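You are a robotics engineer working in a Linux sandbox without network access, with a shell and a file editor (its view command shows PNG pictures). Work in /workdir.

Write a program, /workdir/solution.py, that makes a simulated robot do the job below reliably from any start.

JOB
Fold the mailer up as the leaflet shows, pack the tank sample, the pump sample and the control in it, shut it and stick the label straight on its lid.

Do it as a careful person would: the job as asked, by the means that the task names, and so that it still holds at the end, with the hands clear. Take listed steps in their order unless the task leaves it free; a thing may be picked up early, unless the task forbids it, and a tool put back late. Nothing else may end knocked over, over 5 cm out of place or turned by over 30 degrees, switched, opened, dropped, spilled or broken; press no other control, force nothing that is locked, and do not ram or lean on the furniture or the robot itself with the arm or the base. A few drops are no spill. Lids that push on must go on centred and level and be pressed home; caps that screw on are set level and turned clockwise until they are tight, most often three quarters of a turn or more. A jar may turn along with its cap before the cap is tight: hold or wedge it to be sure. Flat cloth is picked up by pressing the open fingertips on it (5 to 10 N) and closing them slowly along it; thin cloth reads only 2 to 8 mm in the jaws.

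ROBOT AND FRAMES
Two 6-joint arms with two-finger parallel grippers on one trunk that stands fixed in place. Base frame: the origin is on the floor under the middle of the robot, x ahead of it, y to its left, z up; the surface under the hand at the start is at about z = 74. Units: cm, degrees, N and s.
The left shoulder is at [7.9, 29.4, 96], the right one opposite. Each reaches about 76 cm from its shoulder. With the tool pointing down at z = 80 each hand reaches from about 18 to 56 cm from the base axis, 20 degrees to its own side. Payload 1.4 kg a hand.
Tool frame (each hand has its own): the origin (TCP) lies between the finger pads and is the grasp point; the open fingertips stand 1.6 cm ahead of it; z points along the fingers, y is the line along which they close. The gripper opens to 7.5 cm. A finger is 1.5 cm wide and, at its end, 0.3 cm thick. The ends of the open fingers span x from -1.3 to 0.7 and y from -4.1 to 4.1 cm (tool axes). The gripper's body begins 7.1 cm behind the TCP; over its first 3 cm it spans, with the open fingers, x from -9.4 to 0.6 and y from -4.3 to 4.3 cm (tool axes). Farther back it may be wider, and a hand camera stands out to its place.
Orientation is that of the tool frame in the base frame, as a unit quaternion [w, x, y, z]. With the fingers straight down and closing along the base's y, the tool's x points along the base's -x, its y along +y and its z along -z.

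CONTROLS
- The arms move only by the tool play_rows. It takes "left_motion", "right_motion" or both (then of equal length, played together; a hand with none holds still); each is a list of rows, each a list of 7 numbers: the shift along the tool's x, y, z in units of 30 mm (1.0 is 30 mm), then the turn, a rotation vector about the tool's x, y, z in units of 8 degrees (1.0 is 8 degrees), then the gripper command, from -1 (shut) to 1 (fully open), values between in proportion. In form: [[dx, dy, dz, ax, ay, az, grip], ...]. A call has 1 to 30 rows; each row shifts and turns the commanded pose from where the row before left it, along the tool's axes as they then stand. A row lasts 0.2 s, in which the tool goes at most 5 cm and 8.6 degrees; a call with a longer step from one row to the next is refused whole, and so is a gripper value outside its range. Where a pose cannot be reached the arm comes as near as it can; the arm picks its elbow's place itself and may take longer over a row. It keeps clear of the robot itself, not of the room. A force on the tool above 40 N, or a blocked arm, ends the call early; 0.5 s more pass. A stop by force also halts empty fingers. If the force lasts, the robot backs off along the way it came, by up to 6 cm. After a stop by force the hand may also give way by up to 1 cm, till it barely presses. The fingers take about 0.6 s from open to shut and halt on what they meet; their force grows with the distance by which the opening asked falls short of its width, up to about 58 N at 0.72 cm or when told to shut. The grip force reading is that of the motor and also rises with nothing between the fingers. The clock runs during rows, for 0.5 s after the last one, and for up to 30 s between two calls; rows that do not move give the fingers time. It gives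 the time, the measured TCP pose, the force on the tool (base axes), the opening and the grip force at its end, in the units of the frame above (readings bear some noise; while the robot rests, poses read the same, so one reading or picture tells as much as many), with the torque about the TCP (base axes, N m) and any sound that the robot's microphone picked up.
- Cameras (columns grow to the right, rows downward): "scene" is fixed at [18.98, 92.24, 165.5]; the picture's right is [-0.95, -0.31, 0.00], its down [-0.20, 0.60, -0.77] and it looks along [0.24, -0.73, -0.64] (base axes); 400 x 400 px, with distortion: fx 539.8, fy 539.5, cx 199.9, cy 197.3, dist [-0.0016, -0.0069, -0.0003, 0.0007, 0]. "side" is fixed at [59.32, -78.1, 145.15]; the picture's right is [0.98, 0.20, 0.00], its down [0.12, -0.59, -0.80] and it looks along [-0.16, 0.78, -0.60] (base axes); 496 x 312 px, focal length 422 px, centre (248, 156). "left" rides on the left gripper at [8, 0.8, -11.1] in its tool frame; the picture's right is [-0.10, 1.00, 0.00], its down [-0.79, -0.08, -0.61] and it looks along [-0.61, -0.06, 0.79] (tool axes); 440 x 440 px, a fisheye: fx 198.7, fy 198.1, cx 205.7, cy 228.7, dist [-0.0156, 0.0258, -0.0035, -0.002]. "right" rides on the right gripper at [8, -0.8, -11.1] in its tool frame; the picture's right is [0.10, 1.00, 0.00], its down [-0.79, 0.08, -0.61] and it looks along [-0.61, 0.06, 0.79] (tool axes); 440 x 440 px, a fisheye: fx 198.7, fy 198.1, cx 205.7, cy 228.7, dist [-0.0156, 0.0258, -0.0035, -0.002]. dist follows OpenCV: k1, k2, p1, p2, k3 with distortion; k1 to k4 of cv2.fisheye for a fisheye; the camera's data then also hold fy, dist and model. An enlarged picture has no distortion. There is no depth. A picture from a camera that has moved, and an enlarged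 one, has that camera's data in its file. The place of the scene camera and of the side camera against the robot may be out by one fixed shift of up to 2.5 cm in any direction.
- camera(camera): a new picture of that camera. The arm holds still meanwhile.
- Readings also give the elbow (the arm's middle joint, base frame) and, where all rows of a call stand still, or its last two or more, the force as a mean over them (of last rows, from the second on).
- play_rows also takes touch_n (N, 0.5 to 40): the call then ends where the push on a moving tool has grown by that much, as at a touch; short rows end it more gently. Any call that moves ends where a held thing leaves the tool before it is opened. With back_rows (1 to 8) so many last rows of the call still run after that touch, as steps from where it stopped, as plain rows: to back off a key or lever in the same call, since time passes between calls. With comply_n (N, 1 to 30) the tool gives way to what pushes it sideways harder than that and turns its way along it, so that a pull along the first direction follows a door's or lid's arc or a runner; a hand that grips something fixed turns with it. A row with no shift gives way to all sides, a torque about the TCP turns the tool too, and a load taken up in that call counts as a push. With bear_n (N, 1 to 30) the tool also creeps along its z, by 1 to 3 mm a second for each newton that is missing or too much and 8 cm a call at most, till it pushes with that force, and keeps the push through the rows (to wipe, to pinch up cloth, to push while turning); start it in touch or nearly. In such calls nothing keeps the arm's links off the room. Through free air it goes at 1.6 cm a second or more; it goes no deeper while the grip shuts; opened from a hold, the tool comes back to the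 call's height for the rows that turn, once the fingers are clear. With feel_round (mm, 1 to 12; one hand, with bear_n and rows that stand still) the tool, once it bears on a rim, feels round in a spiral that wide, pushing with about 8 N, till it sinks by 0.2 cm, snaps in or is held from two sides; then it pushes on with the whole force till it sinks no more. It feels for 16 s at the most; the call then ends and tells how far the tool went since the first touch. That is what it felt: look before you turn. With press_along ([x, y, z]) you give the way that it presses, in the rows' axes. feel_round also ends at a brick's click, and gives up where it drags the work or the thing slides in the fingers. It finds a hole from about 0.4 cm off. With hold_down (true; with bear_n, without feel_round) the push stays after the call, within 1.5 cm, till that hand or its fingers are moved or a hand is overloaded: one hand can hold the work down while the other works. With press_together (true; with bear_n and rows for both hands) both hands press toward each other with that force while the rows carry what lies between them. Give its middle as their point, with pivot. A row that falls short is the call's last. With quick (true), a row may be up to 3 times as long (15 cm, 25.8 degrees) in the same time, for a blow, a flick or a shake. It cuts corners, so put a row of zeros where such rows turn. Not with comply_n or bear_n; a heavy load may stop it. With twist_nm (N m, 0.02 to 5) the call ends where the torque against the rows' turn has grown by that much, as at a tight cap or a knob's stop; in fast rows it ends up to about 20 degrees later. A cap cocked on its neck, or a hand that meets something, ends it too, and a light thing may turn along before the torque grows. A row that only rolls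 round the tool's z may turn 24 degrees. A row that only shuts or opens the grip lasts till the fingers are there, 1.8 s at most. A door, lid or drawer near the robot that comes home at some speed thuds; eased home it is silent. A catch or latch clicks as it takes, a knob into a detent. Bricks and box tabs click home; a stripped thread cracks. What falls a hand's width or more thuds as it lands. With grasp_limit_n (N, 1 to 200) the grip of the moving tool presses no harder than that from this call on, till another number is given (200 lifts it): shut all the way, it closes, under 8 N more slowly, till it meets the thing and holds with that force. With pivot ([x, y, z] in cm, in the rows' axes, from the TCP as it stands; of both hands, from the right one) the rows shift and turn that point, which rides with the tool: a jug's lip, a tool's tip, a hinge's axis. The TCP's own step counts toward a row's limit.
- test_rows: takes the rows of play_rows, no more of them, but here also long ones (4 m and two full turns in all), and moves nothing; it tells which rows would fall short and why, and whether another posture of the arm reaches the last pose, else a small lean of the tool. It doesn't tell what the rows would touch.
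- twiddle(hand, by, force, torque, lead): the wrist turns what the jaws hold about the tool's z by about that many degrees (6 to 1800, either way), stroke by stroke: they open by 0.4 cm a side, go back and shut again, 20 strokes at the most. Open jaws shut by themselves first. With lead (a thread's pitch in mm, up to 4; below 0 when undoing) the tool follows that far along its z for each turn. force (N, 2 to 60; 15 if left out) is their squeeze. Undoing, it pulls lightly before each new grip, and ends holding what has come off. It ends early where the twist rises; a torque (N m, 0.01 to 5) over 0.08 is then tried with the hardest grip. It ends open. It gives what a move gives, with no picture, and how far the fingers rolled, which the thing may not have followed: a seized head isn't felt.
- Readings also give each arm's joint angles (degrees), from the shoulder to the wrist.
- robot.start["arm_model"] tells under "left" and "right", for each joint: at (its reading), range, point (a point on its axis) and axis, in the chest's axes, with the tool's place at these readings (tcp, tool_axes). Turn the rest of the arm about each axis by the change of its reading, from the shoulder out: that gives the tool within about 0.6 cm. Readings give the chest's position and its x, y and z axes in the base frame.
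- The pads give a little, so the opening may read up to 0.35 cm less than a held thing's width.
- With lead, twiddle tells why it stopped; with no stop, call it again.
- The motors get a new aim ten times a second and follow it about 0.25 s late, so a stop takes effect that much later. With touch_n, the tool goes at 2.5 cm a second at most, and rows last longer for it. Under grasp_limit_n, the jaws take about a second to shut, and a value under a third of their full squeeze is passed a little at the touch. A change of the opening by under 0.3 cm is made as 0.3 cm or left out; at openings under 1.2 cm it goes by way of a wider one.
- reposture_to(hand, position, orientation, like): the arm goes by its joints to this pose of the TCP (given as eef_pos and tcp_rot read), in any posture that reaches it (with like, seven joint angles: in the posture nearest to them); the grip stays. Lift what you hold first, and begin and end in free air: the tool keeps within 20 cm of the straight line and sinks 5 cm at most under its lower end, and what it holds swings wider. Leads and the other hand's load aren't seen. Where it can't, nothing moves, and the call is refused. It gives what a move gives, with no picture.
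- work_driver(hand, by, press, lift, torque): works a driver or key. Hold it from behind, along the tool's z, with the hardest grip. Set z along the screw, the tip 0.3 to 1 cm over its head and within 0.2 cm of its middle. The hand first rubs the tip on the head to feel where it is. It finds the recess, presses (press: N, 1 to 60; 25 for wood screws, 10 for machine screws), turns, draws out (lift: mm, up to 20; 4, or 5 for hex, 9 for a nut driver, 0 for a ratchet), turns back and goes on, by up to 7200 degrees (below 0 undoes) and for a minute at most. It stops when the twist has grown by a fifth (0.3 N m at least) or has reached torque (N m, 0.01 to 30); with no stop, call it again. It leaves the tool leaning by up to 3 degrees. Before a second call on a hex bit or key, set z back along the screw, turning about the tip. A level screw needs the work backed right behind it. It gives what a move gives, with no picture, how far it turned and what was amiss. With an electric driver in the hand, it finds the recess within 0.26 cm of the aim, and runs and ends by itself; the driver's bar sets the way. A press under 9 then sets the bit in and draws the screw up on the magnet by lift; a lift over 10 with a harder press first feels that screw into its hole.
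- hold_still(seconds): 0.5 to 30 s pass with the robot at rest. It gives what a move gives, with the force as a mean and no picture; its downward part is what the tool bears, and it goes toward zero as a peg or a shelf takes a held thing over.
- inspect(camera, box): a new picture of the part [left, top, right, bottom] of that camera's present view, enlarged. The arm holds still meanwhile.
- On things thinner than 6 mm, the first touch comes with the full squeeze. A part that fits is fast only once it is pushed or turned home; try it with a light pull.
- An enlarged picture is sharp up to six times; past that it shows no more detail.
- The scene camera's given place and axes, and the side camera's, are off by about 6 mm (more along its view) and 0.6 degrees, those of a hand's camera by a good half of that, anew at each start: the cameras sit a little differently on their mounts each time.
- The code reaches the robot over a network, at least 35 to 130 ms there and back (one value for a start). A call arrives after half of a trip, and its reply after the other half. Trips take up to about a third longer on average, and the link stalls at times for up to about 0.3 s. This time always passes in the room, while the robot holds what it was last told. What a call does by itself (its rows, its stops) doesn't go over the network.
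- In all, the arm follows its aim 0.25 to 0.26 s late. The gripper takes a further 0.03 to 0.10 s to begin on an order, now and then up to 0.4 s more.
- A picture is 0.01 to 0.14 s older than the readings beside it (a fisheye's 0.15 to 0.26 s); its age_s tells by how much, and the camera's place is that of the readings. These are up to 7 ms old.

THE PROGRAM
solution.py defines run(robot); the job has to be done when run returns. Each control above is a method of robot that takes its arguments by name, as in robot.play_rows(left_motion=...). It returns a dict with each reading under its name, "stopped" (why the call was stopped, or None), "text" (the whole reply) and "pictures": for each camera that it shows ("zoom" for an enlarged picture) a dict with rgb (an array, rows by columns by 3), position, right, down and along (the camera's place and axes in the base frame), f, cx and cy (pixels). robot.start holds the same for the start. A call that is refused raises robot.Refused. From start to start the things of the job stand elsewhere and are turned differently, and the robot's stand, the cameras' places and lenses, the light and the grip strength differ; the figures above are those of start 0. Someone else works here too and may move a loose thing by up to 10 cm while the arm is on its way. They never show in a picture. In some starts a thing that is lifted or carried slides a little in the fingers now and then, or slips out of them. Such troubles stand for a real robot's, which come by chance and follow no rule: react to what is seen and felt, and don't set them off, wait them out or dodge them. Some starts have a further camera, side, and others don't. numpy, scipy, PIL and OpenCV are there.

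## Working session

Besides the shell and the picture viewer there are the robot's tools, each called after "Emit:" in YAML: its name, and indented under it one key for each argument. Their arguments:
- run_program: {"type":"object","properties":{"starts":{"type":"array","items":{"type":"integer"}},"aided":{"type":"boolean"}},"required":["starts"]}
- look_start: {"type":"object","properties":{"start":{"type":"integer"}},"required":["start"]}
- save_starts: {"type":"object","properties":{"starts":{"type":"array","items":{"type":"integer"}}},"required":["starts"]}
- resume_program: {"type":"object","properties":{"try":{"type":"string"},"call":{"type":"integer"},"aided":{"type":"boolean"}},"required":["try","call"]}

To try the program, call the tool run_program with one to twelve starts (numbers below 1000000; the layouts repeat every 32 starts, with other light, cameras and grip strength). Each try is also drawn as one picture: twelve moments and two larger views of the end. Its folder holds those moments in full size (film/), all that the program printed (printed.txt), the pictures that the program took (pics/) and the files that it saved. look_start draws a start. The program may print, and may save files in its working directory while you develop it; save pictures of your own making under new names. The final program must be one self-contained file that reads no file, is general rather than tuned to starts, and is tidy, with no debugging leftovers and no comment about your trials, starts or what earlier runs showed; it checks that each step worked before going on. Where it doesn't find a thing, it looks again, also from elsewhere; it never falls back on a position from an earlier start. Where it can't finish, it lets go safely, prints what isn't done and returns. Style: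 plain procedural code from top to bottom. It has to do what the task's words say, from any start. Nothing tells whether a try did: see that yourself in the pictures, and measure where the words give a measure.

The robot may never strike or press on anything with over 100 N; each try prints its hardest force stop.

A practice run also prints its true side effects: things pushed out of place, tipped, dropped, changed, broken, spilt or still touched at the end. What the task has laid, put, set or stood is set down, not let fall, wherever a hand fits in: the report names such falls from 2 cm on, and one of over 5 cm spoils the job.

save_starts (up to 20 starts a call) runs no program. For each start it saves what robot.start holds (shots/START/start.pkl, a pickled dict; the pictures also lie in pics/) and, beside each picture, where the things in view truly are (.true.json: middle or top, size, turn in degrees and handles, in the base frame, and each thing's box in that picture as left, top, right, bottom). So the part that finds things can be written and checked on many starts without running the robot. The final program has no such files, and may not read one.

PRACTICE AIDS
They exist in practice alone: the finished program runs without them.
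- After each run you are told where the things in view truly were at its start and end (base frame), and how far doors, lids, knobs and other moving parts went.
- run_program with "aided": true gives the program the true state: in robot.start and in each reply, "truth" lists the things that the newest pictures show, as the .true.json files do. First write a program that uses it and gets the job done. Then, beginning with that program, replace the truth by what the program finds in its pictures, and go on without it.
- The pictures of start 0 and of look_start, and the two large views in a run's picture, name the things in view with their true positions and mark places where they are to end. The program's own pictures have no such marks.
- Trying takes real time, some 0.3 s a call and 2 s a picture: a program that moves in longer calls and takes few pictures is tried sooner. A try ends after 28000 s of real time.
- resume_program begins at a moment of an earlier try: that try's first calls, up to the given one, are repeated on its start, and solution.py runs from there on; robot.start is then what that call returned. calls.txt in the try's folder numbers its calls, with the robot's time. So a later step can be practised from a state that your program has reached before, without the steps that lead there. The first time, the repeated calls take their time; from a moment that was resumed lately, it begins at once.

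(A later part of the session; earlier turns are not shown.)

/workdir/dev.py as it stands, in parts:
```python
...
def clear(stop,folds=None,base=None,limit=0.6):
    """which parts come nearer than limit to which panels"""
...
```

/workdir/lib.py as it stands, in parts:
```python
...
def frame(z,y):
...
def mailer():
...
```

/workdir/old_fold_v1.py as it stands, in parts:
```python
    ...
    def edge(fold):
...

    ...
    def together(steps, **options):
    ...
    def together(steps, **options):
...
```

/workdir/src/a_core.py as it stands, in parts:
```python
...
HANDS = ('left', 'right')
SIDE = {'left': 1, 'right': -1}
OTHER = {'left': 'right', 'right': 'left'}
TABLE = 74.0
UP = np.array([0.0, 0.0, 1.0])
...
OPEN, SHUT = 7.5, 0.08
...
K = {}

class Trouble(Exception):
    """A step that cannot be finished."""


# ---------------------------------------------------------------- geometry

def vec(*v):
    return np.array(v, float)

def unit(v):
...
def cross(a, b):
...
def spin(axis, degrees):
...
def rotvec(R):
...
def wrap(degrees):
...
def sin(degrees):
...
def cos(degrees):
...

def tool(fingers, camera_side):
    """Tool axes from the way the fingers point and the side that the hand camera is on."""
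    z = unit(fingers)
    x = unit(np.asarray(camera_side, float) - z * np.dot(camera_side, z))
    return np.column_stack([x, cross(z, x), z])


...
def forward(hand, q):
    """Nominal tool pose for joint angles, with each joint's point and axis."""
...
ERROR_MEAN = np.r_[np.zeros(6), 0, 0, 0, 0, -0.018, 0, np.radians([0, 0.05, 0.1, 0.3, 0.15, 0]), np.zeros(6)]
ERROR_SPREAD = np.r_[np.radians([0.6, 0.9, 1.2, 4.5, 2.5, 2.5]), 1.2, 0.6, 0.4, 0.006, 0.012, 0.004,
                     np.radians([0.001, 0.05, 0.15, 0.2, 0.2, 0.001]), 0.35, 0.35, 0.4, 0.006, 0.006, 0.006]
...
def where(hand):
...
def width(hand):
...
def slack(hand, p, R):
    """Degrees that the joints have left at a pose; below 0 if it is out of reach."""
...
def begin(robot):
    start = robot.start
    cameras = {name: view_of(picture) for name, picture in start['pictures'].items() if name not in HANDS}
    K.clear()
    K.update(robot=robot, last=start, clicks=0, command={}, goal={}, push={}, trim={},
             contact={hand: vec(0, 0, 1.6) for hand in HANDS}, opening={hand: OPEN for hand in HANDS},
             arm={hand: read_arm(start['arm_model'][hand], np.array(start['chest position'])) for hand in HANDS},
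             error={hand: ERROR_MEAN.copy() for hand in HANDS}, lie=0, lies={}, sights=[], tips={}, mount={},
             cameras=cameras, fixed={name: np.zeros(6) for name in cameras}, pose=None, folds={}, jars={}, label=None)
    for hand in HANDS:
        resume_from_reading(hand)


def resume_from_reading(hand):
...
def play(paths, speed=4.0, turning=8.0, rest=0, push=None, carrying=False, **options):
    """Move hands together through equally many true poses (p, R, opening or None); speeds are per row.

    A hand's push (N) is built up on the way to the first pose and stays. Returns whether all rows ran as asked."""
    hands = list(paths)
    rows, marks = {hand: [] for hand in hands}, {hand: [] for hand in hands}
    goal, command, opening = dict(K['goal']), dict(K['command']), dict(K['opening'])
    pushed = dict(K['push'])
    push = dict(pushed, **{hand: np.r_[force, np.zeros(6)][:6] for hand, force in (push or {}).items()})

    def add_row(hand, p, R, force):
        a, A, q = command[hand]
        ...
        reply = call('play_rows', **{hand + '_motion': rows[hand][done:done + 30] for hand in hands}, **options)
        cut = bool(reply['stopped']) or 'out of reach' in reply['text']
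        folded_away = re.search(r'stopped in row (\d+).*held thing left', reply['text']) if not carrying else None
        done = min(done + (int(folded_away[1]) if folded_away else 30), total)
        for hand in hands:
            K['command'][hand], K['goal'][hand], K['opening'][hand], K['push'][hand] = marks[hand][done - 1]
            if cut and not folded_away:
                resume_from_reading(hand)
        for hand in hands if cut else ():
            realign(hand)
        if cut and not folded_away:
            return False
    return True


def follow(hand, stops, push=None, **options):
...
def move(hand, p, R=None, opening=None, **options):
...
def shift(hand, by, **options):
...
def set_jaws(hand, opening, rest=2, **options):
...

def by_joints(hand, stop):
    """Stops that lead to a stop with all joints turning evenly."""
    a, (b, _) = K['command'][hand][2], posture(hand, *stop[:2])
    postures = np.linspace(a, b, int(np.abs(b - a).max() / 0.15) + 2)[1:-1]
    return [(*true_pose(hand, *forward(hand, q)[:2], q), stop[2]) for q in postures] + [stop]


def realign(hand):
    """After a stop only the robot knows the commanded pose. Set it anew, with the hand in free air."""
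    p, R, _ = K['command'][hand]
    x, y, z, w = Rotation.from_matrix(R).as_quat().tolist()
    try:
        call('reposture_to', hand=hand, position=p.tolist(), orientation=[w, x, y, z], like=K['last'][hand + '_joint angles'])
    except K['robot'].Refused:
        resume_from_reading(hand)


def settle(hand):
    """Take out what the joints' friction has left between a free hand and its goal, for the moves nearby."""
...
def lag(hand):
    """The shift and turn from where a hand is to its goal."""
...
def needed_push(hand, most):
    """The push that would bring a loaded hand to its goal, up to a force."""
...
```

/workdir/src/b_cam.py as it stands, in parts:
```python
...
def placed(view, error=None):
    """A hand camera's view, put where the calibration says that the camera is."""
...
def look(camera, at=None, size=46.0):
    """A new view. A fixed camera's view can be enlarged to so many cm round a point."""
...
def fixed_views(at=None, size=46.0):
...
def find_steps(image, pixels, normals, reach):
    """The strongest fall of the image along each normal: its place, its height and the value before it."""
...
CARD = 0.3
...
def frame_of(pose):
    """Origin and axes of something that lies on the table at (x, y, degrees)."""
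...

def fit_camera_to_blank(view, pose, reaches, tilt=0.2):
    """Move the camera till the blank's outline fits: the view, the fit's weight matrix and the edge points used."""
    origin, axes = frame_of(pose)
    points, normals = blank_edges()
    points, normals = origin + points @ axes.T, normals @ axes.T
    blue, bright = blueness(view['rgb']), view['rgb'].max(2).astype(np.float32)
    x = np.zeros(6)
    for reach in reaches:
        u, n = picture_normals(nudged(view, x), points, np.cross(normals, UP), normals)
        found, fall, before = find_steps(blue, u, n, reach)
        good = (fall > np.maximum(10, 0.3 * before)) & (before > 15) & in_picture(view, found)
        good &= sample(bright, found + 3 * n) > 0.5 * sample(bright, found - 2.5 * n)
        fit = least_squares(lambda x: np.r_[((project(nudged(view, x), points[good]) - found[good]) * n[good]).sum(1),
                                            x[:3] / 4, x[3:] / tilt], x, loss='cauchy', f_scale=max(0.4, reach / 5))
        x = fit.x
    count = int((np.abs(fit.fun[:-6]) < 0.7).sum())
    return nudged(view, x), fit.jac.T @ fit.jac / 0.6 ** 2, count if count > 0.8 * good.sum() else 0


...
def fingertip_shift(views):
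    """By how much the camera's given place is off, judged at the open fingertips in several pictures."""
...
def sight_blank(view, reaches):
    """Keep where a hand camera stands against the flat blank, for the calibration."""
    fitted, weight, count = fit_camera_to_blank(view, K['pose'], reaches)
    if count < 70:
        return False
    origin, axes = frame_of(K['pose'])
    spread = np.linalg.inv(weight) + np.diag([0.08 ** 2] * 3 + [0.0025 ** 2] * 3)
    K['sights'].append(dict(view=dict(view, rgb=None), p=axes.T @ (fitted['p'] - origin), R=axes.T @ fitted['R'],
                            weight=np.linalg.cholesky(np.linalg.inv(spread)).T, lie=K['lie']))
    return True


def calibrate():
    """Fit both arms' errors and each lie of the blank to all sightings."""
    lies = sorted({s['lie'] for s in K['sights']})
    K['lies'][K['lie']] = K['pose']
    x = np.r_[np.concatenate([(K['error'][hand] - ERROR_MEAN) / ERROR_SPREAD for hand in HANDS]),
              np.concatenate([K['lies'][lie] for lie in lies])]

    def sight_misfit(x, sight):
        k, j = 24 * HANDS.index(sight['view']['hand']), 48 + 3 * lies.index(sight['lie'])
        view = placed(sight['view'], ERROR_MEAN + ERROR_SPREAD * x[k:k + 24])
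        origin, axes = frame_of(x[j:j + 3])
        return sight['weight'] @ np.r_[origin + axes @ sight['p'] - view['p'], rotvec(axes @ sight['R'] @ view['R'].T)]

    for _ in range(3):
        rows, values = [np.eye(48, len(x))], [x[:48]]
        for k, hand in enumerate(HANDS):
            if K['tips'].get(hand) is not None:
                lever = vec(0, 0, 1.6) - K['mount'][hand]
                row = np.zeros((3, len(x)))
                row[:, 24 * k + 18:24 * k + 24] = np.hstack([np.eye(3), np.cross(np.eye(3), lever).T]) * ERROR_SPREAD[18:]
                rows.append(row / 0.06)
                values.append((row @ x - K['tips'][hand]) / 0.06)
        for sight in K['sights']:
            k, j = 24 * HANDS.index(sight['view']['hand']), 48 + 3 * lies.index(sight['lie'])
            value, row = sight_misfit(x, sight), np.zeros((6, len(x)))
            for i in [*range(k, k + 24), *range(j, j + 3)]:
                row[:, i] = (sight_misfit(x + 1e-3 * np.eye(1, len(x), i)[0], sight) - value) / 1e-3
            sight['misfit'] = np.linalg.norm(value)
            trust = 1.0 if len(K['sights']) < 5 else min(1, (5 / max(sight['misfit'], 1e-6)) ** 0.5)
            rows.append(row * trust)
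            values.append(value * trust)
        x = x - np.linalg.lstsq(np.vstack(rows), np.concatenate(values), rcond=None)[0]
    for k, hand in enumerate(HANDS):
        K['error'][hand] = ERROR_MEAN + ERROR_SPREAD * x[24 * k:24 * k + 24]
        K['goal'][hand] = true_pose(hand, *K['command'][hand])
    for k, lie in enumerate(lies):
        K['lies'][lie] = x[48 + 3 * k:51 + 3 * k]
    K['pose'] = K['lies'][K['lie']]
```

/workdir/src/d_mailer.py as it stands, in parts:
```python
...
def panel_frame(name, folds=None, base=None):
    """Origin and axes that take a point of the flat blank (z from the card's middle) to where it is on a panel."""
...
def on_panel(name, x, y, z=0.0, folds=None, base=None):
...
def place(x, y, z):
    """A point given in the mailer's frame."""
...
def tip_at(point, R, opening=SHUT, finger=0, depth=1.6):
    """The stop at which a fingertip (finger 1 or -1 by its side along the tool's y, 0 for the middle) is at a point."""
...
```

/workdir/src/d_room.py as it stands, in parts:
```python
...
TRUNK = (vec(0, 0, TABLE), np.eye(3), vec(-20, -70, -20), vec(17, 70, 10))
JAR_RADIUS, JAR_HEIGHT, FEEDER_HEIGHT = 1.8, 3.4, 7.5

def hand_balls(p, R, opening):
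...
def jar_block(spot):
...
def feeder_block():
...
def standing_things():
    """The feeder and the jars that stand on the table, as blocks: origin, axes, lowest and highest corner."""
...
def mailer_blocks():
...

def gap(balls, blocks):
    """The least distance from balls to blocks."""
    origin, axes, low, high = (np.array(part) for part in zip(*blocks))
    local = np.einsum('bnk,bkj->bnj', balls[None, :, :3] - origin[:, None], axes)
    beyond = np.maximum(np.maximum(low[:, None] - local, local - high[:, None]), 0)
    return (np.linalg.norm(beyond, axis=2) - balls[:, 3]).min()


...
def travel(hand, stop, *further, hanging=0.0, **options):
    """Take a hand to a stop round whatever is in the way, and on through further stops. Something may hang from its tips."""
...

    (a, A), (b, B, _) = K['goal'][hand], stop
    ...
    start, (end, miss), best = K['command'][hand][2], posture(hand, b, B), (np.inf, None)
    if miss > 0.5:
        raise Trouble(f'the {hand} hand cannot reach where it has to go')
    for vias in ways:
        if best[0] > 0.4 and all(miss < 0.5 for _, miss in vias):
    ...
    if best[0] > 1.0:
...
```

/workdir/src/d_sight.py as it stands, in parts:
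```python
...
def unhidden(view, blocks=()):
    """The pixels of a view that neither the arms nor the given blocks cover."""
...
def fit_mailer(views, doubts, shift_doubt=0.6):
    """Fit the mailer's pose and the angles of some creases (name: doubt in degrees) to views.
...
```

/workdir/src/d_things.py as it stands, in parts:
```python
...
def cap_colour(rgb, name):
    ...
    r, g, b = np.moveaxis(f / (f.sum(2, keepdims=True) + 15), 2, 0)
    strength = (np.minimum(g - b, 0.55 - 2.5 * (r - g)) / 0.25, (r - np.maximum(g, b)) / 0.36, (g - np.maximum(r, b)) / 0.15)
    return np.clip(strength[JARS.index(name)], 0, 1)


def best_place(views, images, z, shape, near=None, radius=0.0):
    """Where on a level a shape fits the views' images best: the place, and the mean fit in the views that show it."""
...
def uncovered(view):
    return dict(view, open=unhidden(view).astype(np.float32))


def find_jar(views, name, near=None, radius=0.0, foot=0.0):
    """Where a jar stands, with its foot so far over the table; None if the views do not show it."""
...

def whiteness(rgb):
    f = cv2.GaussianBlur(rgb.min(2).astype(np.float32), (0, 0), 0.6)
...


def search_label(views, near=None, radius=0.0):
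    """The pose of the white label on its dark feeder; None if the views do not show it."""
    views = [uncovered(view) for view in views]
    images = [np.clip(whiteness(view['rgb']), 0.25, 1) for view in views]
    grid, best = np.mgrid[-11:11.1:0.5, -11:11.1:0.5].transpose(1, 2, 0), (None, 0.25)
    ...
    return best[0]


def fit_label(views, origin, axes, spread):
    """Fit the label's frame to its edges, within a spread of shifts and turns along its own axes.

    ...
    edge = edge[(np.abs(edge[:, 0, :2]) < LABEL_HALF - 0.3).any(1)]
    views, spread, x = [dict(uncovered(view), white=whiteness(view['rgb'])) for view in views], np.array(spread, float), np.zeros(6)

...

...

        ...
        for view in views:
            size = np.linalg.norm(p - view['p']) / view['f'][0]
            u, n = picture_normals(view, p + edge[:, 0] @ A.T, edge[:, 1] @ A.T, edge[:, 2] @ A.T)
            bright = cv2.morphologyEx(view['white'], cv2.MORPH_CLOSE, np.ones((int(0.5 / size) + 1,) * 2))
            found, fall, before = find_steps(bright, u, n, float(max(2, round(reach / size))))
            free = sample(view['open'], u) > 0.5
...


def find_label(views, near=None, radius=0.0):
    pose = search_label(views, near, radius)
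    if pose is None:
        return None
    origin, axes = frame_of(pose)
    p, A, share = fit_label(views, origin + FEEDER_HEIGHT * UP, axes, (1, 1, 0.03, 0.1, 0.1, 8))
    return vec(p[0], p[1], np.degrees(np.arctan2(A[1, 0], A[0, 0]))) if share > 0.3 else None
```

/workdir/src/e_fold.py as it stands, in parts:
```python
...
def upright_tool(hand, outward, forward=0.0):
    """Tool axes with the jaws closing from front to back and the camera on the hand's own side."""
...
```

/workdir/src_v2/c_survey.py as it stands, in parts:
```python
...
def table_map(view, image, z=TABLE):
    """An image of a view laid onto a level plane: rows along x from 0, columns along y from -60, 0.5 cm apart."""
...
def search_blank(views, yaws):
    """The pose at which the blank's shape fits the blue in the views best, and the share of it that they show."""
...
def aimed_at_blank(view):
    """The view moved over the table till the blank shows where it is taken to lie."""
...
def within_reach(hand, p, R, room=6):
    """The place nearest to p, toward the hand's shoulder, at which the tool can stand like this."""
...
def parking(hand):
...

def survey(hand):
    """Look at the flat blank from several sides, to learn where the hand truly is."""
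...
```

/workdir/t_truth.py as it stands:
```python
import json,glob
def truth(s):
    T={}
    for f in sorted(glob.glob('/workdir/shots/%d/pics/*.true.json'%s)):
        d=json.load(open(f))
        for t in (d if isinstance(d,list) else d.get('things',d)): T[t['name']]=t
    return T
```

View /workdir/v/a.png

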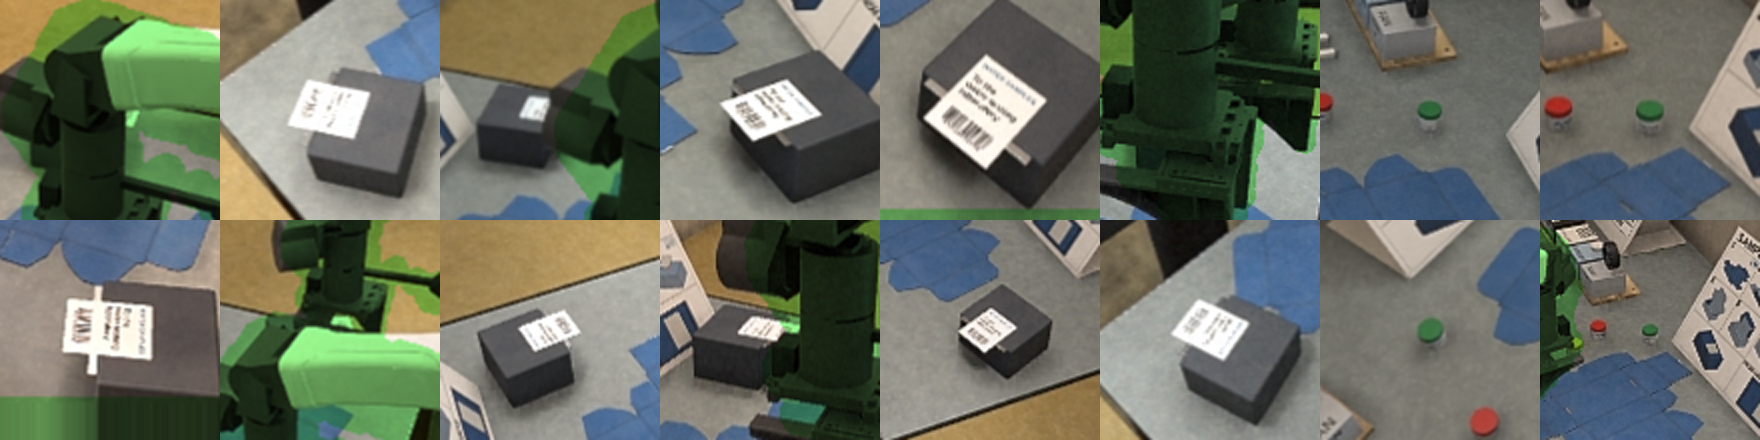

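```bash
cd /workdir; python - <<'E'
s=open('src/d_things.py').read()
s=s.replace("np.minimum(g - b, 0.55 - 2.5 * (r - g)) / 0.25","np.minimum(g - b, 0.42 - 3 * np.abs(r - g - 0.09)) / 0.25")
old=s[s.index('def whiteness('):s.index('def fit_label(')]
new='''def whiteness(view, size):
    """How white each pixel is, with print filled in; a pixel is so many cm wide."""
    f = cv2.GaussianBlur(view['rgb'].min(2).astype(np.float32), (0, 0), 0.6)
    return cv2.morphologyEx(f / np.percentile(f, 99.5), cv2.MORPH_CLOSE, np.ones((2 * int(0.35 / size) + 1,) * 2))


def pixel_size(view, point):
    return np.linalg.norm(point - view['p']) / view['f'][0]


def search_label(views, near=None, radius=0.0):
    """Poses at which something white lies on something dark like the label on its feeder, the likeliest first."""
    views = [uncovered(view) for view in views]
    images = [np.clip(whiteness(view, 0.17), 0.25, 1) for view in views]
    grid, found = np.mgrid[-11:11.1:0.5, -11:11.1:0.5].transpose(1, 2, 0), []
    for yaw in range(-170, -9, 10):
        x, y = np.moveaxis(grid @ spin(UP, yaw)[:2, :2], 2, 0)
        white = (np.abs(x) < 2.8) & (np.abs(y) < 3.8)
        dark = (np.abs(x) < 5.4) & (y > -0.8) & (y < 9.3) & ((np.abs(x) > 3.5) | (y > 4.5))
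        rim_ = (np.abs(x) < 4.4) & (np.abs(y) < 5.4) & ((np.abs(x) > 3.3) | (np.abs(y) > 4.3))
        shape = white / white.sum() - 0.7 * dark / dark.sum() - 0.5 * rim_ / rim_.sum()
        spot, fit = best_place(views, images, TABLE + FEEDER_HEIGHT, np.float32(shape), near, radius)
        found.append((fit, (*spot, yaw)))
    return [vec(*pose) for fit, pose in sorted(found, reverse=True)[:6] if fit > 0.18]


'''
s=s.replace(old,new)
s=s.replace("[dict(uncovered(view), white=whiteness(view['rgb'])) for view in views]","[dict(uncovered(view), white=whiteness(view, pixel_size(view, origin))) for view in views]")
s=s.replace("size = np.linalg.norm(p - view['p']) / view['f'][0]\n            u, n","size = pixel_size(view, p)\n            u, n")
s=s.replace("""            bright = cv2.morphologyEx(view['white'], cv2.MORPH_CLOSE, np.ones((int(0.5 / size) + 1,) * 2))
            found, fall, before = find_steps(bright, u""","""            found, fall, before = find_steps(view['white'], u""")
old=s[s.index('def find_label('):]
new='''def find_label(views, near=None, radius=0.0):
    """The label's pose on its feeder; None if the views do not show it."""
    fits = [fit_label(views, origin + FEEDER_HEIGHT * UP, axes, (1, 1, 0.03, 0.1, 0.1, 10))
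            for origin, axes in map(frame_of, search_label(views, near, radius))]
    p, A, share = max(fits, key=lambda fit: fit[2], default=(None, None, 0))
    return vec(p[0], p[1], np.degrees(np.arctan2(A[1, 0], A[0, 0]))) if share > 0.5 else None
'''
s=s.replace(old,new)
s=s.replace("""    return dict(view, open=unhidden(view).astype(np.float32))""","""    return view if 'open' in view else dict(view, open=unhidden(view).astype(np.float32))""")
s=s.replace("""    fits = [fit_label(views,""","""    views = [uncovered(view) for view in views]
    fits = [fit_label(views,""")
s=s.replace("""first.\"\"\"
    views = [uncovered(view) for view in views]
""","""first.\"\"\"
""")
open('src/d_things.py','w').write(s)
E
python t_things.py
```

```text
 0  0.0  0.1  0.2     -     |  0.0  0.1  0.1  0.2   0.2| 1.7
 1   -    -    -   0.1  -0.4|  0.1  0.0  0.0  0.1  -0.3| 1.5
 2  0.1  0.3  0.1  0.1   0.4|  0.1  0.1  0.0  0.1   0.4| 1.5
 3  0.2  0.1  0.2  0.1   0.1|  0.1  0.1  0.1  0.2  -0.0| 1.5
 4   -   0.4  0.2  0.2  -0.3|  0.1  0.3  0.2  0.3  -0.2| 1.5
 5  0.3  0.4  0.3  0.2   0.8|  0.2  0.3  0.2  0.2   0.8| 1.5
 6  0.0  0.2  0.1  0.1  -0.4|  0.0  0.2  0.1  0.1  -0.4| 1.3
 7  0.1  0.1  0.1  0.1   0.8|  0.1  0.1  0.1  0.2   0.4| 1.3
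 8  0.2  0.1   -   0.1  -0.7|  0.3  0.2   -   0.2  -0.9| 1.4
 9  0.1  0.1  0.1  0.7  -0.4|  0.1  0.2  0.1  0.7  -0.4| 1.5
10   -    -    -   0.2   1.1|  0.2  0.2  0.3  0.1   0.6| 1.5
11  0.5  0.2  0.3     -     |  0.5  0.2  0.3  0.3   1.0| 1.6
12  0.2  0.2  0.1  0.2   0.4|  0.2  0.1  0.1  0.2   0.4| 1.5
13  0.1  0.2  0.2  0.3  -0.5|  0.1  0.2  0.2  0.3  -0.5| 1.5
14  0.0  0.0   -   0.3   0.1|  0.0  0.1  0.1  0.3  -0.3| 1.3
15  0.1  0.1   -      -     |  0.2  0.2  0.4  0.5  -1.0| 1.2
16  0.2  0.1  0.1  0.1   1.0|  0.1  0.1  0.0  0.1   0.6| 1.4
17   -    -   0.2  0.1   0.0|  0.3  0.2  0.2  0.2  -0.0| 1.3
18   -   0.1  0.1  0.1   0.7|  0.2  0.2  0.2  0.0   0.3| 1.4
19  0.3  0.3  0.3     -     |  0.3  0.3  0.3  0.2  -0.4| 1.4
20   -   0.2  0.4  0.2   0.6|   -   0.2  0.3  0.1  -0.1| 1.4
21  0.3  0.3  0.2     -     |  0.2  0.3  0.2  0.8  -0.0| 1.6
22   -   0.4   -   0.1   0.5|  0.3  0.4  0.4  0.1   0.5| 1.6
23  0.2  0.2  0.2     -     |  0.2  0.2  0.3  0.3   0.6| 1.4
24  0.2  0.1  0.2  0.1   0.6|  0.2  0.2  0.2  0.1   0.5| 1.5
25  0.3  0.2  0.2     -     |  0.3  0.2  0.1  0.1  -0.9| 1.5
26   -   0.2  0.1  0.3  -0.5|   -   0.2  0.1  0.3  -0.4| 1.5
27  0.2  0.1  0.1     -     |  0.1  0.1  0.1  0.1   0.2| 1.4
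28  0.1  0.2  0.2  0.2  -0.1|  0.1  0.2  0.2  0.2  -0.1| 1.4
29   -    -    -   0.0   0.1|  0.1  0.1  0.1  0.1   0.1| 1.6
30  0.1  0.4  0.3  0.1   0.6|  0.2  0.3  0.2  0.1  -0.0| 1.5
31  0.1  0.1  0.2  0.2   0.5|  0.1  0.1  0.1  0.1  -0.0| 1.6
```

```bash
cd /workdir; cat > t_x.py <<'E'
from t_site import *
K['pose']=vec(40,0,-90);K['folds']={'front':90,'back':90}
for h in HANDS: K['folds'].update({h+' outer':90,h+' top':90,h+' inner':90,h+' front ear':90,h+' back ear':90})
for z in (2.6,3.0):
  for lean in (10,20,30,40):
    for fw in (0,10):
      R=upright_tool('left',lean,fw);print(z,lean,fw,end=': ')
      for x in (4.3,0.1,-4.1):
        s=(place(x,0,0.3+z),R,4.8);u=(place(x,0,7.3+z),R,3.6)
        print(round(slack('left',*s[:2])),round(slack('left',*u[:2])),clear(s,limit=1.0),clear(u,limit=1.0),end=' | ')
      print()
# reach for picking
for P in ((72,22),(71,28),(68,35),(66,39),(61,5),(27,34),(29,16),(33,16),(57,46),(58,10)):
    row=[]
    for lean in (10,20,30,40,50):
        v=[(round(slack('left',vec(*P,76.7),spin(UP,az)@tool((-sin(lean),0,-cos(lean)),(1,0,0)))),az) for az in range(30,331,20)];row.append(max(v))
    print(P,row)
E
python t_x.py
```

```text
2.6 10 0: 38 26 ['fp-base 0.9', 'fp-back 1.0', 'fp-lid 0.0', 'fp-right back ear 0.7', 'fp-right outer 0.7', 'fp-right top 0.2', 'fp-right inner 0.2', 'fp-right wing 1.0', 'fm-base 0.9', 'fm-front 1.0', 'fm-right front ear 0.7', 'fm-right outer 0.7', 'fm-right top 0.2', 'fm-right inner 0.2', 'body-lid 0.6', 'body-right wing 0.6'] ['fp-lid 0.6', 'fp-tuck 0.6', 'body-tuck 0.6'] | 44 32 ['fp-base 0.9', 'fp-back 1.0', 'fp-lid 0.0', 'fm-base 0.9', 'fm-front 1.0', 'body-lid 0.6', 'body-right wing 0.6'] ['fp-lid 0.6', 'fp-tuck 0.6', 'body-tuck 0.6'] | 49 36 ['fp-base 0.9', 'fp-back 1.0', 'fp-lid 0.0', 'fm-base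 0.9', 'fm-front 1.0', 'body-lid 0.6'] ['fp-lid 0.6', 'fp-tuck 0.6', 'body-tuck 0.6'] | 
2.6 10 10: 52 40 ['fp-right outer 0.9', 'fp-right top 0.5', 'fp-right inner 0.4', 'fm-table 0.8', 'fm-base 0.5', 'fm-front 0.1', 'fm-right front ear 0.4', 'fm-right outer 0.4', 'fm-right top 0.0', 'fm-right inner 0.0'] [] | 58 45 ['fm-table 0.8', 'fm-base 0.5', 'fm-front 0.1'] [] | 62 49 ['fm-table 0.8', 'fm-base 0.5', 'fm-front 0.1'] [] | 
2.6 20 0: 52 40 ['fp-base 0.9', 'fp-back 0.8', 'fp-lid 0.0', 'fp-right inner 0.9', 'fm-base 0.9', 'fm-front 0.9', 'fm-right inner 0.9', 'body-lid 0.6', 'body-right wing 0.6'] ['fp-lid 0.6', 'fp-tuck 0.6', 'body-lid 0.8', 'body-tuck 0.6'] | 56 44 ['fp-base 0.9', 'fp-back 0.8', 'fp-lid 0.0', 'fm-base 0.9', 'fm-front 0.9', 'body-lid 0.6', 'body-tuck 0.7'] ['fp-lid 0.6', 'fp-tuck 0.6', 'body-lid 0.8', 'body-tuck 0.6'] | 59 46 ['fp-base 0.9', 'fp-back 0.8', 'fp-lid 0.0', 'fp-left wing 0.5', 'fm-base 0.9', 'fm-front 0.9', 'body-lid 0.6', 'body-tuck 0.7', 'body-left wing 0.6'] ['fp-lid 0.6', 'fp-tuck 0.6', 'fp-left wing 0.9', 'body-lid 0.8', 'body-tuck 0.6'] | 
2.6 20 10: 65 53 ['fp-lid 1.0', 'fm-table 0.7', 'fm-base 0.4', 'fm-front 0.2', 'fm-right top 0.8', 'fm-right inner 0.7'] [] | 64 57 ['fp-lid 1.0', 'fm-table 0.7', 'fm-base 0.4', 'fm-front 0.2'] [] | 56 59 ['fp-lid 1.0', 'fm-table 0.7', 'fm-base 0.4', 'fm-front 0.2'] [] | 
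2.6 30 0: 57 53 ['fp-base 0.9', 'fp-back 0.7', 'fp-lid 0.0', 'fm-base 0.9', 'fm-front 0.7', 'body-lid 0.6', 'body-tuck 0.6', 'body-right wing 0.6'] ['fp-lid 0.6', 'fp-tuck 0.7', 'body-lid 0.6', 'body-tuck 0.6'] | 56 55 ['fp-base 0.9', 'fp-back 0.7', 'fp-lid 0.0', 'fm-base 0.9', 'fm-front 0.7', 'body-lid 0.6', 'body-tuck 0.6'] ['fp-lid 0.6', 'fp-tuck 0.7', 'body-lid 0.6', 'body-tuck 0.6'] | 54 54 ['fp-base 0.9', 'fp-back 0.7', 'fp-lid 0.0', 'fp-left wing 0.0', 'fm-base 0.9', 'fm-front 0.7', 'body-lid 0.6', 'body-tuck 0.6', 'body-left wing 0.6'] ['fp-lid 0.6', 'fp-tuck 0.8', 'fp-left wing 0.6', 'body-lid 0.6', 'body-tuck 0.6', 'body-left wing 0.9'] | 
2.6 30 10: 64 65 ['fp-lid 0.9', 'fm-table 0.8', 'fm-base 0.5', 'fm-front 0.0'] [] | 56 60 ['fp-lid 0.9', 'fm-table 0.8', 'fm-base 0.5', 'fm-front 0.0'] [] | 49 54 ['fp-lid 0.9', 'fp-left wing 0.9', 'fm-table 0.8', 'fm-base 0.5', 'fm-front 0.0', 'fm-left top 0.8', 'fm-left inner 0.8'] [] | 
2.6 40 0: 49 49 ['fp-base 1.0', 'fp-back 0.4', 'fp-lid 0.0', 'fm-base 1.0', 'fm-front 0.5', 'body-lid 0.6', 'body-tuck 0.6', 'body-right wing 0.9', 'cam-left front ear 0.9', 'cam-left back ear 0.9', 'cam-left outer 0.0', 'cam-left top 0.0', 'cam-left inner 0.0'] ['fp-lid 0.6', 'fp-tuck 0.9', 'body-lid 0.6', 'body-tuck 0.6'] | 47 47 ['fp-base 1.0', 'fp-back 0.4', 'fp-lid 0.0', 'fm-base 1.0', 'fm-front 0.5', 'body-lid 0.6', 'body-tuck 0.6'] ['fp-lid 0.6', 'fp-tuck 0.9', 'body-lid 0.6', 'body-tuck 0.6'] | 45 45 ['fp-base 1.0', 'fp-back 0.4', 'fp-lid 0.2', 'fp-left back ear 0.8', 'fp-left outer 0.8', 'fp-left top 0.3', 'fp-left inner 0.3', 'fp-left wing 0.0', 'fm-base 1.0', 'fm-front 0.5', 'fm-left front ear 0.8', 'fm-left outer 0.8', 'fm-left top 0.3', 'fm-left inner 0.3', 'body-lid 0.6', 'body-tuck 0.6', 'body-left wing 0.6'] ['fp-lid 0.7', 'fp-left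 wing 0.6', 'body-lid 0.6', 'body-tuck 0.6', 'body-left wing 0.6'] | 
2.6 40 10: 56 56 ['fp-lid 0.7', 'fm-table 0.8', 'fm-base 0.5', 'fm-front 0.0', 'cam-left front ear 0.6', 'cam-left outer 0.0', 'cam-left top 0.0', 'cam-left inner 0.0'] [] | 49 53 ['fp-lid 0.7', 'fm-table 0.8', 'fm-base 0.5', 'fm-front 0.0'] [] | 43 47 ['fp-lid 0.9', 'fp-left top 0.6', 'fp-left inner 0.6', 'fp-left wing 0.7', 'fm-table 0.8', 'fm-base 0.5', 'fm-front 0.0', 'fm-left front ear 0.3', 'fm-left outer 0.3', 'fm-left top 0.1', 'fm-left inner 0.1'] [] | 
3.0 10 0: 38 25 ['fp-lid 0.0', 'fp-right back ear 0.9', 'fp-right outer 0.9', 'fp-right top 0.5', 'fp-right inner 0.4', 'fp-right wing 1.0', 'fm-right front ear 0.9', 'fm-right outer 0.9', 'fm-right top 0.5', 'fm-right inner 0.4', 'body-lid 0.6', 'body-right wing 0.6'] ['fp-lid 0.6', 'fp-tuck 0.6', 'body-tuck 0.6'] | 44 31 ['fp-lid 0.0', 'body-lid 0.6', 'body-right wing 0.6'] ['fp-lid 0.6', 'fp-tuck 0.6', 'body-tuck 0.6'] | 48 36 ['fp-lid 0.0', 'body-lid 0.6'] ['fp-lid 0.6', 'fp-tuck 0.6', 'body-tuck 0.6'] | 
3.0 10 10: 51 39 ['fp-right top 0.6', 'fp-right inner 0.6', 'fm-base 0.9', 'fm-front 0.4', 'fm-right front ear 0.6', 'fm-right outer 0.6', 'fm-right top 0.2', 'fm-right inner 0.1'] [] | 57 45 ['fm-base 0.9', 'fm-front 0.4'] [] | 62 49 ['fm-base 0.9', 'fm-front 0.4'] [] | 
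3.0 20 0: 52 39 ['fp-back 1.0', 'fp-lid 0.0', 'body-lid 0.6', 'body-tuck 1.0', 'body-right wing 0.6'] ['fp-lid 0.6', 'fp-tuck 0.6', 'body-tuck 0.6'] | 55 43 ['fp-back 1.0', 'fp-lid 0.0', 'body-lid 0.6', 'body-tuck 0.6'] ['fp-lid 0.6', 'fp-tuck 0.6', 'body-tuck 0.6'] | 58 45 ['fp-back 1.0', 'fp-lid 0.0', 'fp-left wing 0.5', 'body-lid 0.6', 'body-tuck 0.6', 'body-left wing 0.6'] ['fp-lid 0.6', 'fp-tuck 0.6', 'fp-left wing 0.9', 'body-tuck 0.6'] | 
3.0 20 10: 65 52 ['fp-lid 1.0', 'fm-base 0.8', 'fm-front 0.2', 'fm-right top 0.9', 'fm-right inner 0.9'] [] | 64 56 ['fp-lid 1.0', 'fm-base 0.8', 'fm-front 0.2'] [] | 56 58 ['fp-lid 1.0', 'fm-base 0.8', 'fm-front 0.2'] [] | 
3.0 30 0: 57 53 ['fp-back 0.8', 'fp-lid 0.0', 'fm-front 0.9', 'body-lid 0.6', 'body-tuck 0.6', 'body-right wing 0.6'] ['fp-lid 0.6', 'fp-tuck 0.6', 'body-lid 0.6', 'body-tuck 0.6'] | 56 54 ['fp-back 0.8', 'fp-lid 0.0', 'fm-front 0.9', 'body-lid 0.6', 'body-tuck 0.6'] ['fp-lid 0.6', 'fp-tuck 0.6', 'body-lid 0.6', 'body-tuck 0.6'] | 54 54 ['fp-back 0.8', 'fp-lid 0.0', 'fp-left wing 0.0', 'fm-front 0.9', 'body-lid 0.6', 'body-tuck 0.6', 'body-left wing 0.6'] ['fp-lid 0.6', 'fp-tuck 0.8', 'fp-left wing 0.6', 'body-lid 0.8', 'body-tuck 0.6'] | 
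3.0 30 10: 64 65 ['fp-lid 0.9', 'fm-base 0.9', 'fm-front 0.2'] [] | 56 61 ['fp-lid 0.9', 'fm-base 0.9', 'fm-front 0.2'] [] | 49 54 ['fp-lid 0.9', 'fp-left wing 0.9', 'fm-base 0.9', 'fm-front 0.2', 'fm-left inner 1.0'] [] | 
3.0 40 0: 49 49 ['fp-back 0.6', 'fp-lid 0.0', 'fm-front 0.6', 'body-lid 0.6', 'body-tuck 0.6', 'body-right wing 0.9', 'cam-left outer 0.0', 'cam-left top 0.0', 'cam-left inner 0.1'] ['fp-lid 0.6', 'fp-tuck 0.8', 'body-lid 0.6', 'body-tuck 0.6'] | 47 47 ['fp-back 0.6', 'fp-lid 0.0', 'fm-front 0.6', 'body-lid 0.6', 'body-tuck 0.6'] ['fp-lid 0.6', 'fp-tuck 0.8', 'body-lid 0.6', 'body-tuck 0.6'] | 45 45 ['fp-back 0.6', 'fp-lid 0.2', 'fp-left top 0.6', 'fp-left inner 0.6', 'fp-left wing 0.0', 'fm-front 0.6', 'fm-left top 0.6', 'fm-left inner 0.6', 'body-lid 0.6', 'body-tuck 0.6', 'body-left wing 0.6'] ['fp-lid 0.7', 'fp-left wing 0.6', 'body-lid 0.8', 'body-tuck 0.6', 'body-left wing 0.9'] | 
3.0 40 10: 56 56 ['fp-lid 0.7', 'fm-base 0.9', 'fm-front 0.0', 'cam-left front ear 1.0', 'cam-left outer 0.0', 'cam-left top 0.0', 'cam-left inner 0.0'] [] | 49 53 ['fp-lid 0.7', 'fm-base 0.9', 'fm-front 0.0'] [] | 43 47 ['fp-lid 0.9', 'fp-left top 0.9', 'fp-left inner 0.9', 'fp-left wing 0.7', 'fm-base 0.9', 'fm-front 0.0', 'fm-left front ear 0.5', 'fm-left outer 0.6', 'fm-left top 0.2', 'fm-left inner 0.2'] [] | 
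(72, 22) [(2, 290), (13, 70), (11, 270), (11, 270), (36, 170)]
(71, 28) [(11, 70), (8, 70), (11, 270), (14, 170), (44, 170)]
(68, 35) [(11, 290), (11, 290), (11, 270), (41, 190), (56, 190)]
(66, 39) [(11, 290), (11, 290), (21, 190), (50, 190), (59, 190)]
(61, 5) [(11, 250), (18, 230), (24, 150), (51, 150), (60, 150)]
(27, 34) [(16, 230), (14, 290), (15, 110), (16, 270), (7, 130)]
(29, 16) [(29, 230), (28, 230), (27, 230), (22, 70), (17, 210)]
(33, 16) [(38, 230), (36, 230), (33, 230), (27, 90), (25, 90)]
(57, 46) [(3, 230), (44, 210), (64, 210), (69, 210), (59, 210)]
(58, 10) [(12, 250), (28, 170), (54, 170), (65, 170), (66, 170)]
```

```bash
cd /workdir; cp -r src src_v1; python - <<'E'
s=open('src/a_core.py').read()
s=s.replace("error={hand: ERROR_MEAN.copy() for hand in HANDS}, lie=0, lies={}, sights=[], tips={}, mount={},","error={hand: ERROR_MEAN.copy() for hand in HANDS}, sights=[], tips={}, mount={}, holder=None, done=[],")
s=s.replace("""        for hand in hands if cut else ():
            realign(hand)
        if cut and not folded_away:
            return False
""","""        for hand in hands if cut else ():
            realign(hand)
        if reply['stopped'] and not folded_away:
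            raise Trouble(f"the {' and the '.join(hands)} hand was stopped ({reply['stopped']})")
        if cut and not folded_away:
            return False
""")
s=s.replace("stays. Returns whether all rows ran as asked.","stays. Returns whether all of them were within reach.")
old=s[s.index('def by_joints('):s.index('def realign(')]
s=s.replace(old,'')
s=s.replace('''class Trouble(Exception):
    """A step that cannot be finished."""
''','''class Trouble(Exception):
    """A step that cannot be finished."""


def need(condition, complaint):
    if not condition:
        raise Trouble(complaint)
''')
s=s.replace('''def tool(fingers''','''def tan(degrees):
    return np.tan(np.radians(degrees))


def lerp(a, b, count):
    return [tuple(np.add(a, np.subtract(b, a) * k / count)) for k in range(1, count + 1)]


def tool(fingers''')
open('src/a_core.py','w').write(s)

s=open('src/b_cam.py').read()
s=s.replace(", lie=K['lie']))","))")
old=s[s.index('def calibrate():'):s.index('    for _ in range(3):\n        rows, values')]
new='''def calibrate():
    """Fit both arms' errors and the blank's pose to all sightings."""
    x = np.r_[np.concatenate([(K['error'][hand] - ERROR_MEAN) / ERROR_SPREAD for hand in HANDS]), K['pose']]

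    def sight_misfit(x, sight):
        k = 24 * HANDS.index(sight['view']['hand'])
        view = placed(sight['view'], ERROR_MEAN + ERROR_SPREAD * x[k:k + 24])
        origin, axes = frame_of(x[48:])
        return sight['weight'] @ np.r_[origin + axes @ sight['p'] - view['p'], rotvec(axes @ sight['R'] @ view['R'].T)]

'''
s=s.replace(old,new)
s=s.replace("k, j = 24 * HANDS.index(sight['view']['hand']), 48 + 3 * lies.index(sight['lie'])\n            value","k = 24 * HANDS.index(sight['view']['hand'])\n            value")
s=s.replace("[*range(k, k + 24), *range(j, j + 3)]","[*range(k, k + 24), 48, 49, 50]")
s=s.replace("""    for k, lie in enumerate(lies):
        K['lies'][lie] = x[48 + 3 * k:51 + 3 * k]
    K['pose'] = K['lies'][K['lie']]
""","""    K['pose'] = x[48:]
""")
s=s.replace('''def fit_camera_to_blank(''','''def beside(pose, x, y, yaw=0.0):
    """A pose shifted along its own axes and turned."""
    return pose + np.r_[spin(UP, pose[2])[:2, :2] @ (x, y), yaw]


def fit_camera_to_blank(''')
open('src/b_cam.py','w').write(s)

s=open('src/c_survey.py').read()
s=s[:s.index('def survey(hand):')]+'''def park(*hands):
    for hand in hands:
        if np.linalg.norm(K['goal'][hand][0] - parking(hand)[0]) > 1:
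            travel(hand, parking(hand))


def survey(hand):
    """Look at the flat blank from several sides, to learn where the hand truly is."""
    side, views, count = SIDE[hand], [], len(K['sights'])
    for ahead, inward, azimuth, height in ((0.1, 0.1, 170, 17), (0.7, 0.1, 180, 13), (0.5, 0.7, 130, 13), (0, 0.9, 90, 13),
                                           (0, 0.1, 95, 13), (0.3, 0.4, 215, 13)):
        R = tool((ahead, -side * inward, -1), (cos(azimuth), side * sin(azimuth), 0))
        p = within_reach(hand, 0.6 * place(0, 3, 0) + 0.4 * vec(43, 0, TABLE) + vec(-3, 3 * side, height), R)
        if p is None or not move(hand, p, R, OPEN, rest=1):
            continue
        views.append(look(hand))
        K['mount'][hand] = views[0]['mount'][0]
        if sight_blank(aimed_at_blank(views[-1]), (16, 10, 6, 3, 2)):
            calibrate()
    need(len(K['sights']) >= count + 4, f'the {hand} camera does not make out the blank')
    K['tips'][hand] = fingertip_shift(views)
    calibrate()
    move(hand, *parking(hand))


def overview(hand):
    """A hand's view from high over its own side of the table."""
    travel(hand, (vec(38, 25 * SIDE[hand], 96), tool((0.35, 0, -1), (-1, 0, 0)), OPEN), rest=1)
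    return look(hand)


def calibrate_on_blank():
    """Find the flat blank, and use it to bring both arms and the fixed cameras into one frame."""
    K.update(sights=[], tips={}, error={hand: ERROR_MEAN.copy() for hand in HANDS}, fixed={name: np.zeros(6) for name in K['cameras']})
    for hand in HANDS:
        resume_from_reading(hand)
    play({hand: [parking(hand)] for hand in HANDS}, rest=1)
    K['pose'], share = search_blank(fixed_views(), np.arange(0, 360, 4))
    if share < 0.7:
        K['pose'], share = search_blank(fixed_views() + [overview(hand) for hand in HANDS], np.arange(0, 360, 4))
        park(*HANDS)
    need(share > 0.4, 'the blank is not in view')
    before = fixed_views(place(0, 5, 0), 60)
    for hand in HANDS:
        survey(hand)
    for camera, earlier in zip(K['cameras'], before):
        view = look(camera, place(0, 5, 0), 60)
        then, now = (search_blank([each], K['pose'][2] + np.arange(-12, 13, 2))[0] for each in (earlier, view))
        need(np.linalg.norm((then - now) / (1.6, 1.6, 5)) < 1, 'the blank was moved')
        fitted, _, count = fit_camera_to_blank(aimed_at_blank(view), K['pose'], (10, 6, 3, 2), 0.03)
        K['fixed'][camera] = np.r_[fitted['p'] - view['p'], rotvec(fitted['R'] @ view['R'].T)] if count > 50 else None
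    K['cameras'] = {camera: view for camera, view in K['cameras'].items() if K['fixed'][camera] is not None}
'''
open('src/c_survey.py','w').write(s)

s=open('src/d_room.py').read()
s=s.replace("""    if miss > 0.5:
        raise Trouble(f'the {hand} hand cannot reach where it has to go')
""","""    need(miss < 1.5, f'the {hand} hand cannot reach where it has to go')
""")
s=s.replace('''def gap(balls''','''def mailer_balls(base=None, folds=None):
    """The mailer as small balls."""
    points = np.vstack([origin + PANEL_GRIDS[name] @ axes.T for name in PANELS for origin, axes in [panel_frame(name, folds, base)]])
    return np.column_stack([points, np.full(len(points), 0.2)])


def moved(balls, pose):
    """Balls that were laid out with the mailer at the origin, for the mailer at a pose."""
    return np.column_stack([balls[:, :3] @ spin(UP, pose[2]).T + (pose[0], pose[1], 0), balls[:, 3]])


def gap(balls''')
s=s.replace('''JAR_RADIUS, JAR''','''PANEL_GRIDS = {name: np.array([(x, y, 0) for x in np.linspace(low[0], high[0], int((high[0] - low[0]) / 3.5) + 2)
                               for y in np.linspace(low[1], high[1], int((high[1] - low[1]) / 3.5) + 2)])
               for name, panel in PANELS.items() for low, high in [(np.min(panel[3], 0), np.max(panel[3], 0))]}
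JAR_RADIUS, JAR''')
open('src/d_room.py','w').write(s)

s=open('src/d_sight.py').read()
s+='''

def refit(*hands, **doubts):
    """Look where the mailer is now, and at the creases named (with _ for a space). It may have been moved a good way."""
    doubts = {name.replace('_', ' '): doubt for name, doubt in doubts.items()}
    pose, folds = K['pose'], dict(K['folds'])
    views = fixed_views(place(0, 3, 4), 52) + [look(hand) for hand in hands]
    for shift_doubt in (0.8, 4.0, 6.0):
        K['pose'], K['folds'] = pose, dict(folds)
        if shift_doubt > 1:
            fit_mailer(views, {}, shift_doubt)
        share, left = fit_mailer(views, doubts, 0.8)
        if share > 0.86:
            return left
        if shift_doubt > 1:
            views = views + fixed_views()
    K['pose'], K['folds'] = pose, folds
    raise Trouble('the mailer does not look as it should')
'''
open('src/d_sight.py','w').write(s)
E
cat > src/e_fold.py <<'E'


# ---------------------------------------------------------------- holding the mailer

def leaning(hand, outward, forward=0.0, camera=(0, -1, 0)):
    """Tool axes with the hand leaning out to its own side and the fingers pointing toward the lid by so many degrees."""
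    return tool(way(-ACROSS[hand] * tan(outward), tan(forward), -1), way(*camera))


def upright_tool(hand, outward, forward=0.0):
    """Tool axes with the jaws closing from front to back and the camera on the hand's own side."""
    return leaning(hand, outward, forward, (ACROSS[hand], 0, 0))


def side_tool(hand, lean, tilt=21.0, base=None):
    """Tool axes with the jaws closing across the mailer, the hand leaning out to its own side and toward the front."""
    axes = frame_of(K['pose'])[1] if base is None else base[1]
    return axes @ tool((-ACROSS[hand] * sin(lean) * cos(tilt), sin(tilt), -cos(lean) * cos(tilt)), (0, -1, 0))


def backed(stop, by, opening=None):
    """A stop drawn back along the fingers."""
    return stop[0] - by * stop[1][:, 2], stop[1], stop[2] if opening is None else opening


def aloft(pose, height, roll):
    """The base's frame when it is lifted and rolled left side up."""
    origin, axes = frame_of(pose)
    return origin + height * UP, axes @ spin((0, 1, 0), roll)


def wall_grip(fold, base=None):
    """The stop at which the right hand holds the front wall from above."""
    origin, axes = panel_frame('front', {'front': fold}, base)
    return origin + axes @ vec(5, -8.75, 0), axes @ tool((-sin(20), cos(20), 0), (1, 0, 0)), 0


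def back_grip(fold, base=None):
    """The stop at which the left hand has the back wall's corner between its fingers, from the side."""
    origin, axes = panel_frame('back', {'back': fold}, base)
    return origin + axes @ vec(-7.7, 10, 0), axes @ tool((cos(28), -sin(28), 0), (0, -1, 0)), 0


def side_grip():
    """The stop at which the right hand holds its finished side wall from above."""
    return tip_at(place(8.47, 0, 1.5), side_tool('right', 0, 25), 0)


def note_grip(hand):
    """Keep where the holding hand is in the mailer's frame. Under a push the arm gives a little more than it reads."""
    (origin, axes), (p, R) = frame_of(K['pose']), where(hand)
    K['holder'], K['grip'] = hand, (axes.T @ (p - 0.06 * K['push'][hand][:3] - origin), axes.T @ R)


def carrying(base):
    """The stop at which the holding hand has the mailer's base at a frame."""
    origin, axes = base
    return origin + axes @ K['grip'][0], axes @ K['grip'][1], 0


def take(hand, stop, opening, run_up):
    """Come in along the fingers and shut them on card."""
    travel(hand, backed(stop, run_up, opening))
    follow(hand, [backed(stop, 1, opening)], speed=2)
    settle(hand)
    follow(hand, [backed(stop, 0, opening), stop], rest=3)
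    need(width(hand) > 0.08, f'the {hand} hand shut on nothing')


def let_go(hand):
    shift(hand, 0, push=0)
    set_jaws(hand, max(3, K['opening'][hand]), grasp_limit_n=200)
    shift(hand, -8 * K['goal'][hand][1][:, 2])
    if K['holder'] == hand:
        K['holder'] = None


def hold_mailer(hand):
    """Let a hand hold the mailer down: the left one by the back wall, the right one by its side wall."""
    if K['holder'] != hand:
        refit(back=5)
        take(hand, back_grip(K['folds']['back']) if hand == 'left' else side_grip(), 3.5, 7)
        if hand == 'left':
            follow(hand, [back_grip(88)])
            K['folds']['back'] = 88
        shift(hand, 0, push=-10 * UP)
        if K['holder']:
            let_go(OTHER[hand])
        note_grip(hand)


def check_hold(**doubts):
    refit(**doubts)
    note_grip(K['holder'])


def slide(pose):
    """Slide the mailer to a pose by the wall that is held."""
    hand = K['holder']
    if np.linalg.norm((pose - K['pose']) / (1.5, 1.5, 5)) > 1:
        follow(hand, [carrying(aloft(K['pose'], 0.3, 0))], push=0)
        follow(hand, [carrying(aloft(pose, 0.3, 0))], speed=2, turning=5, carrying=True)
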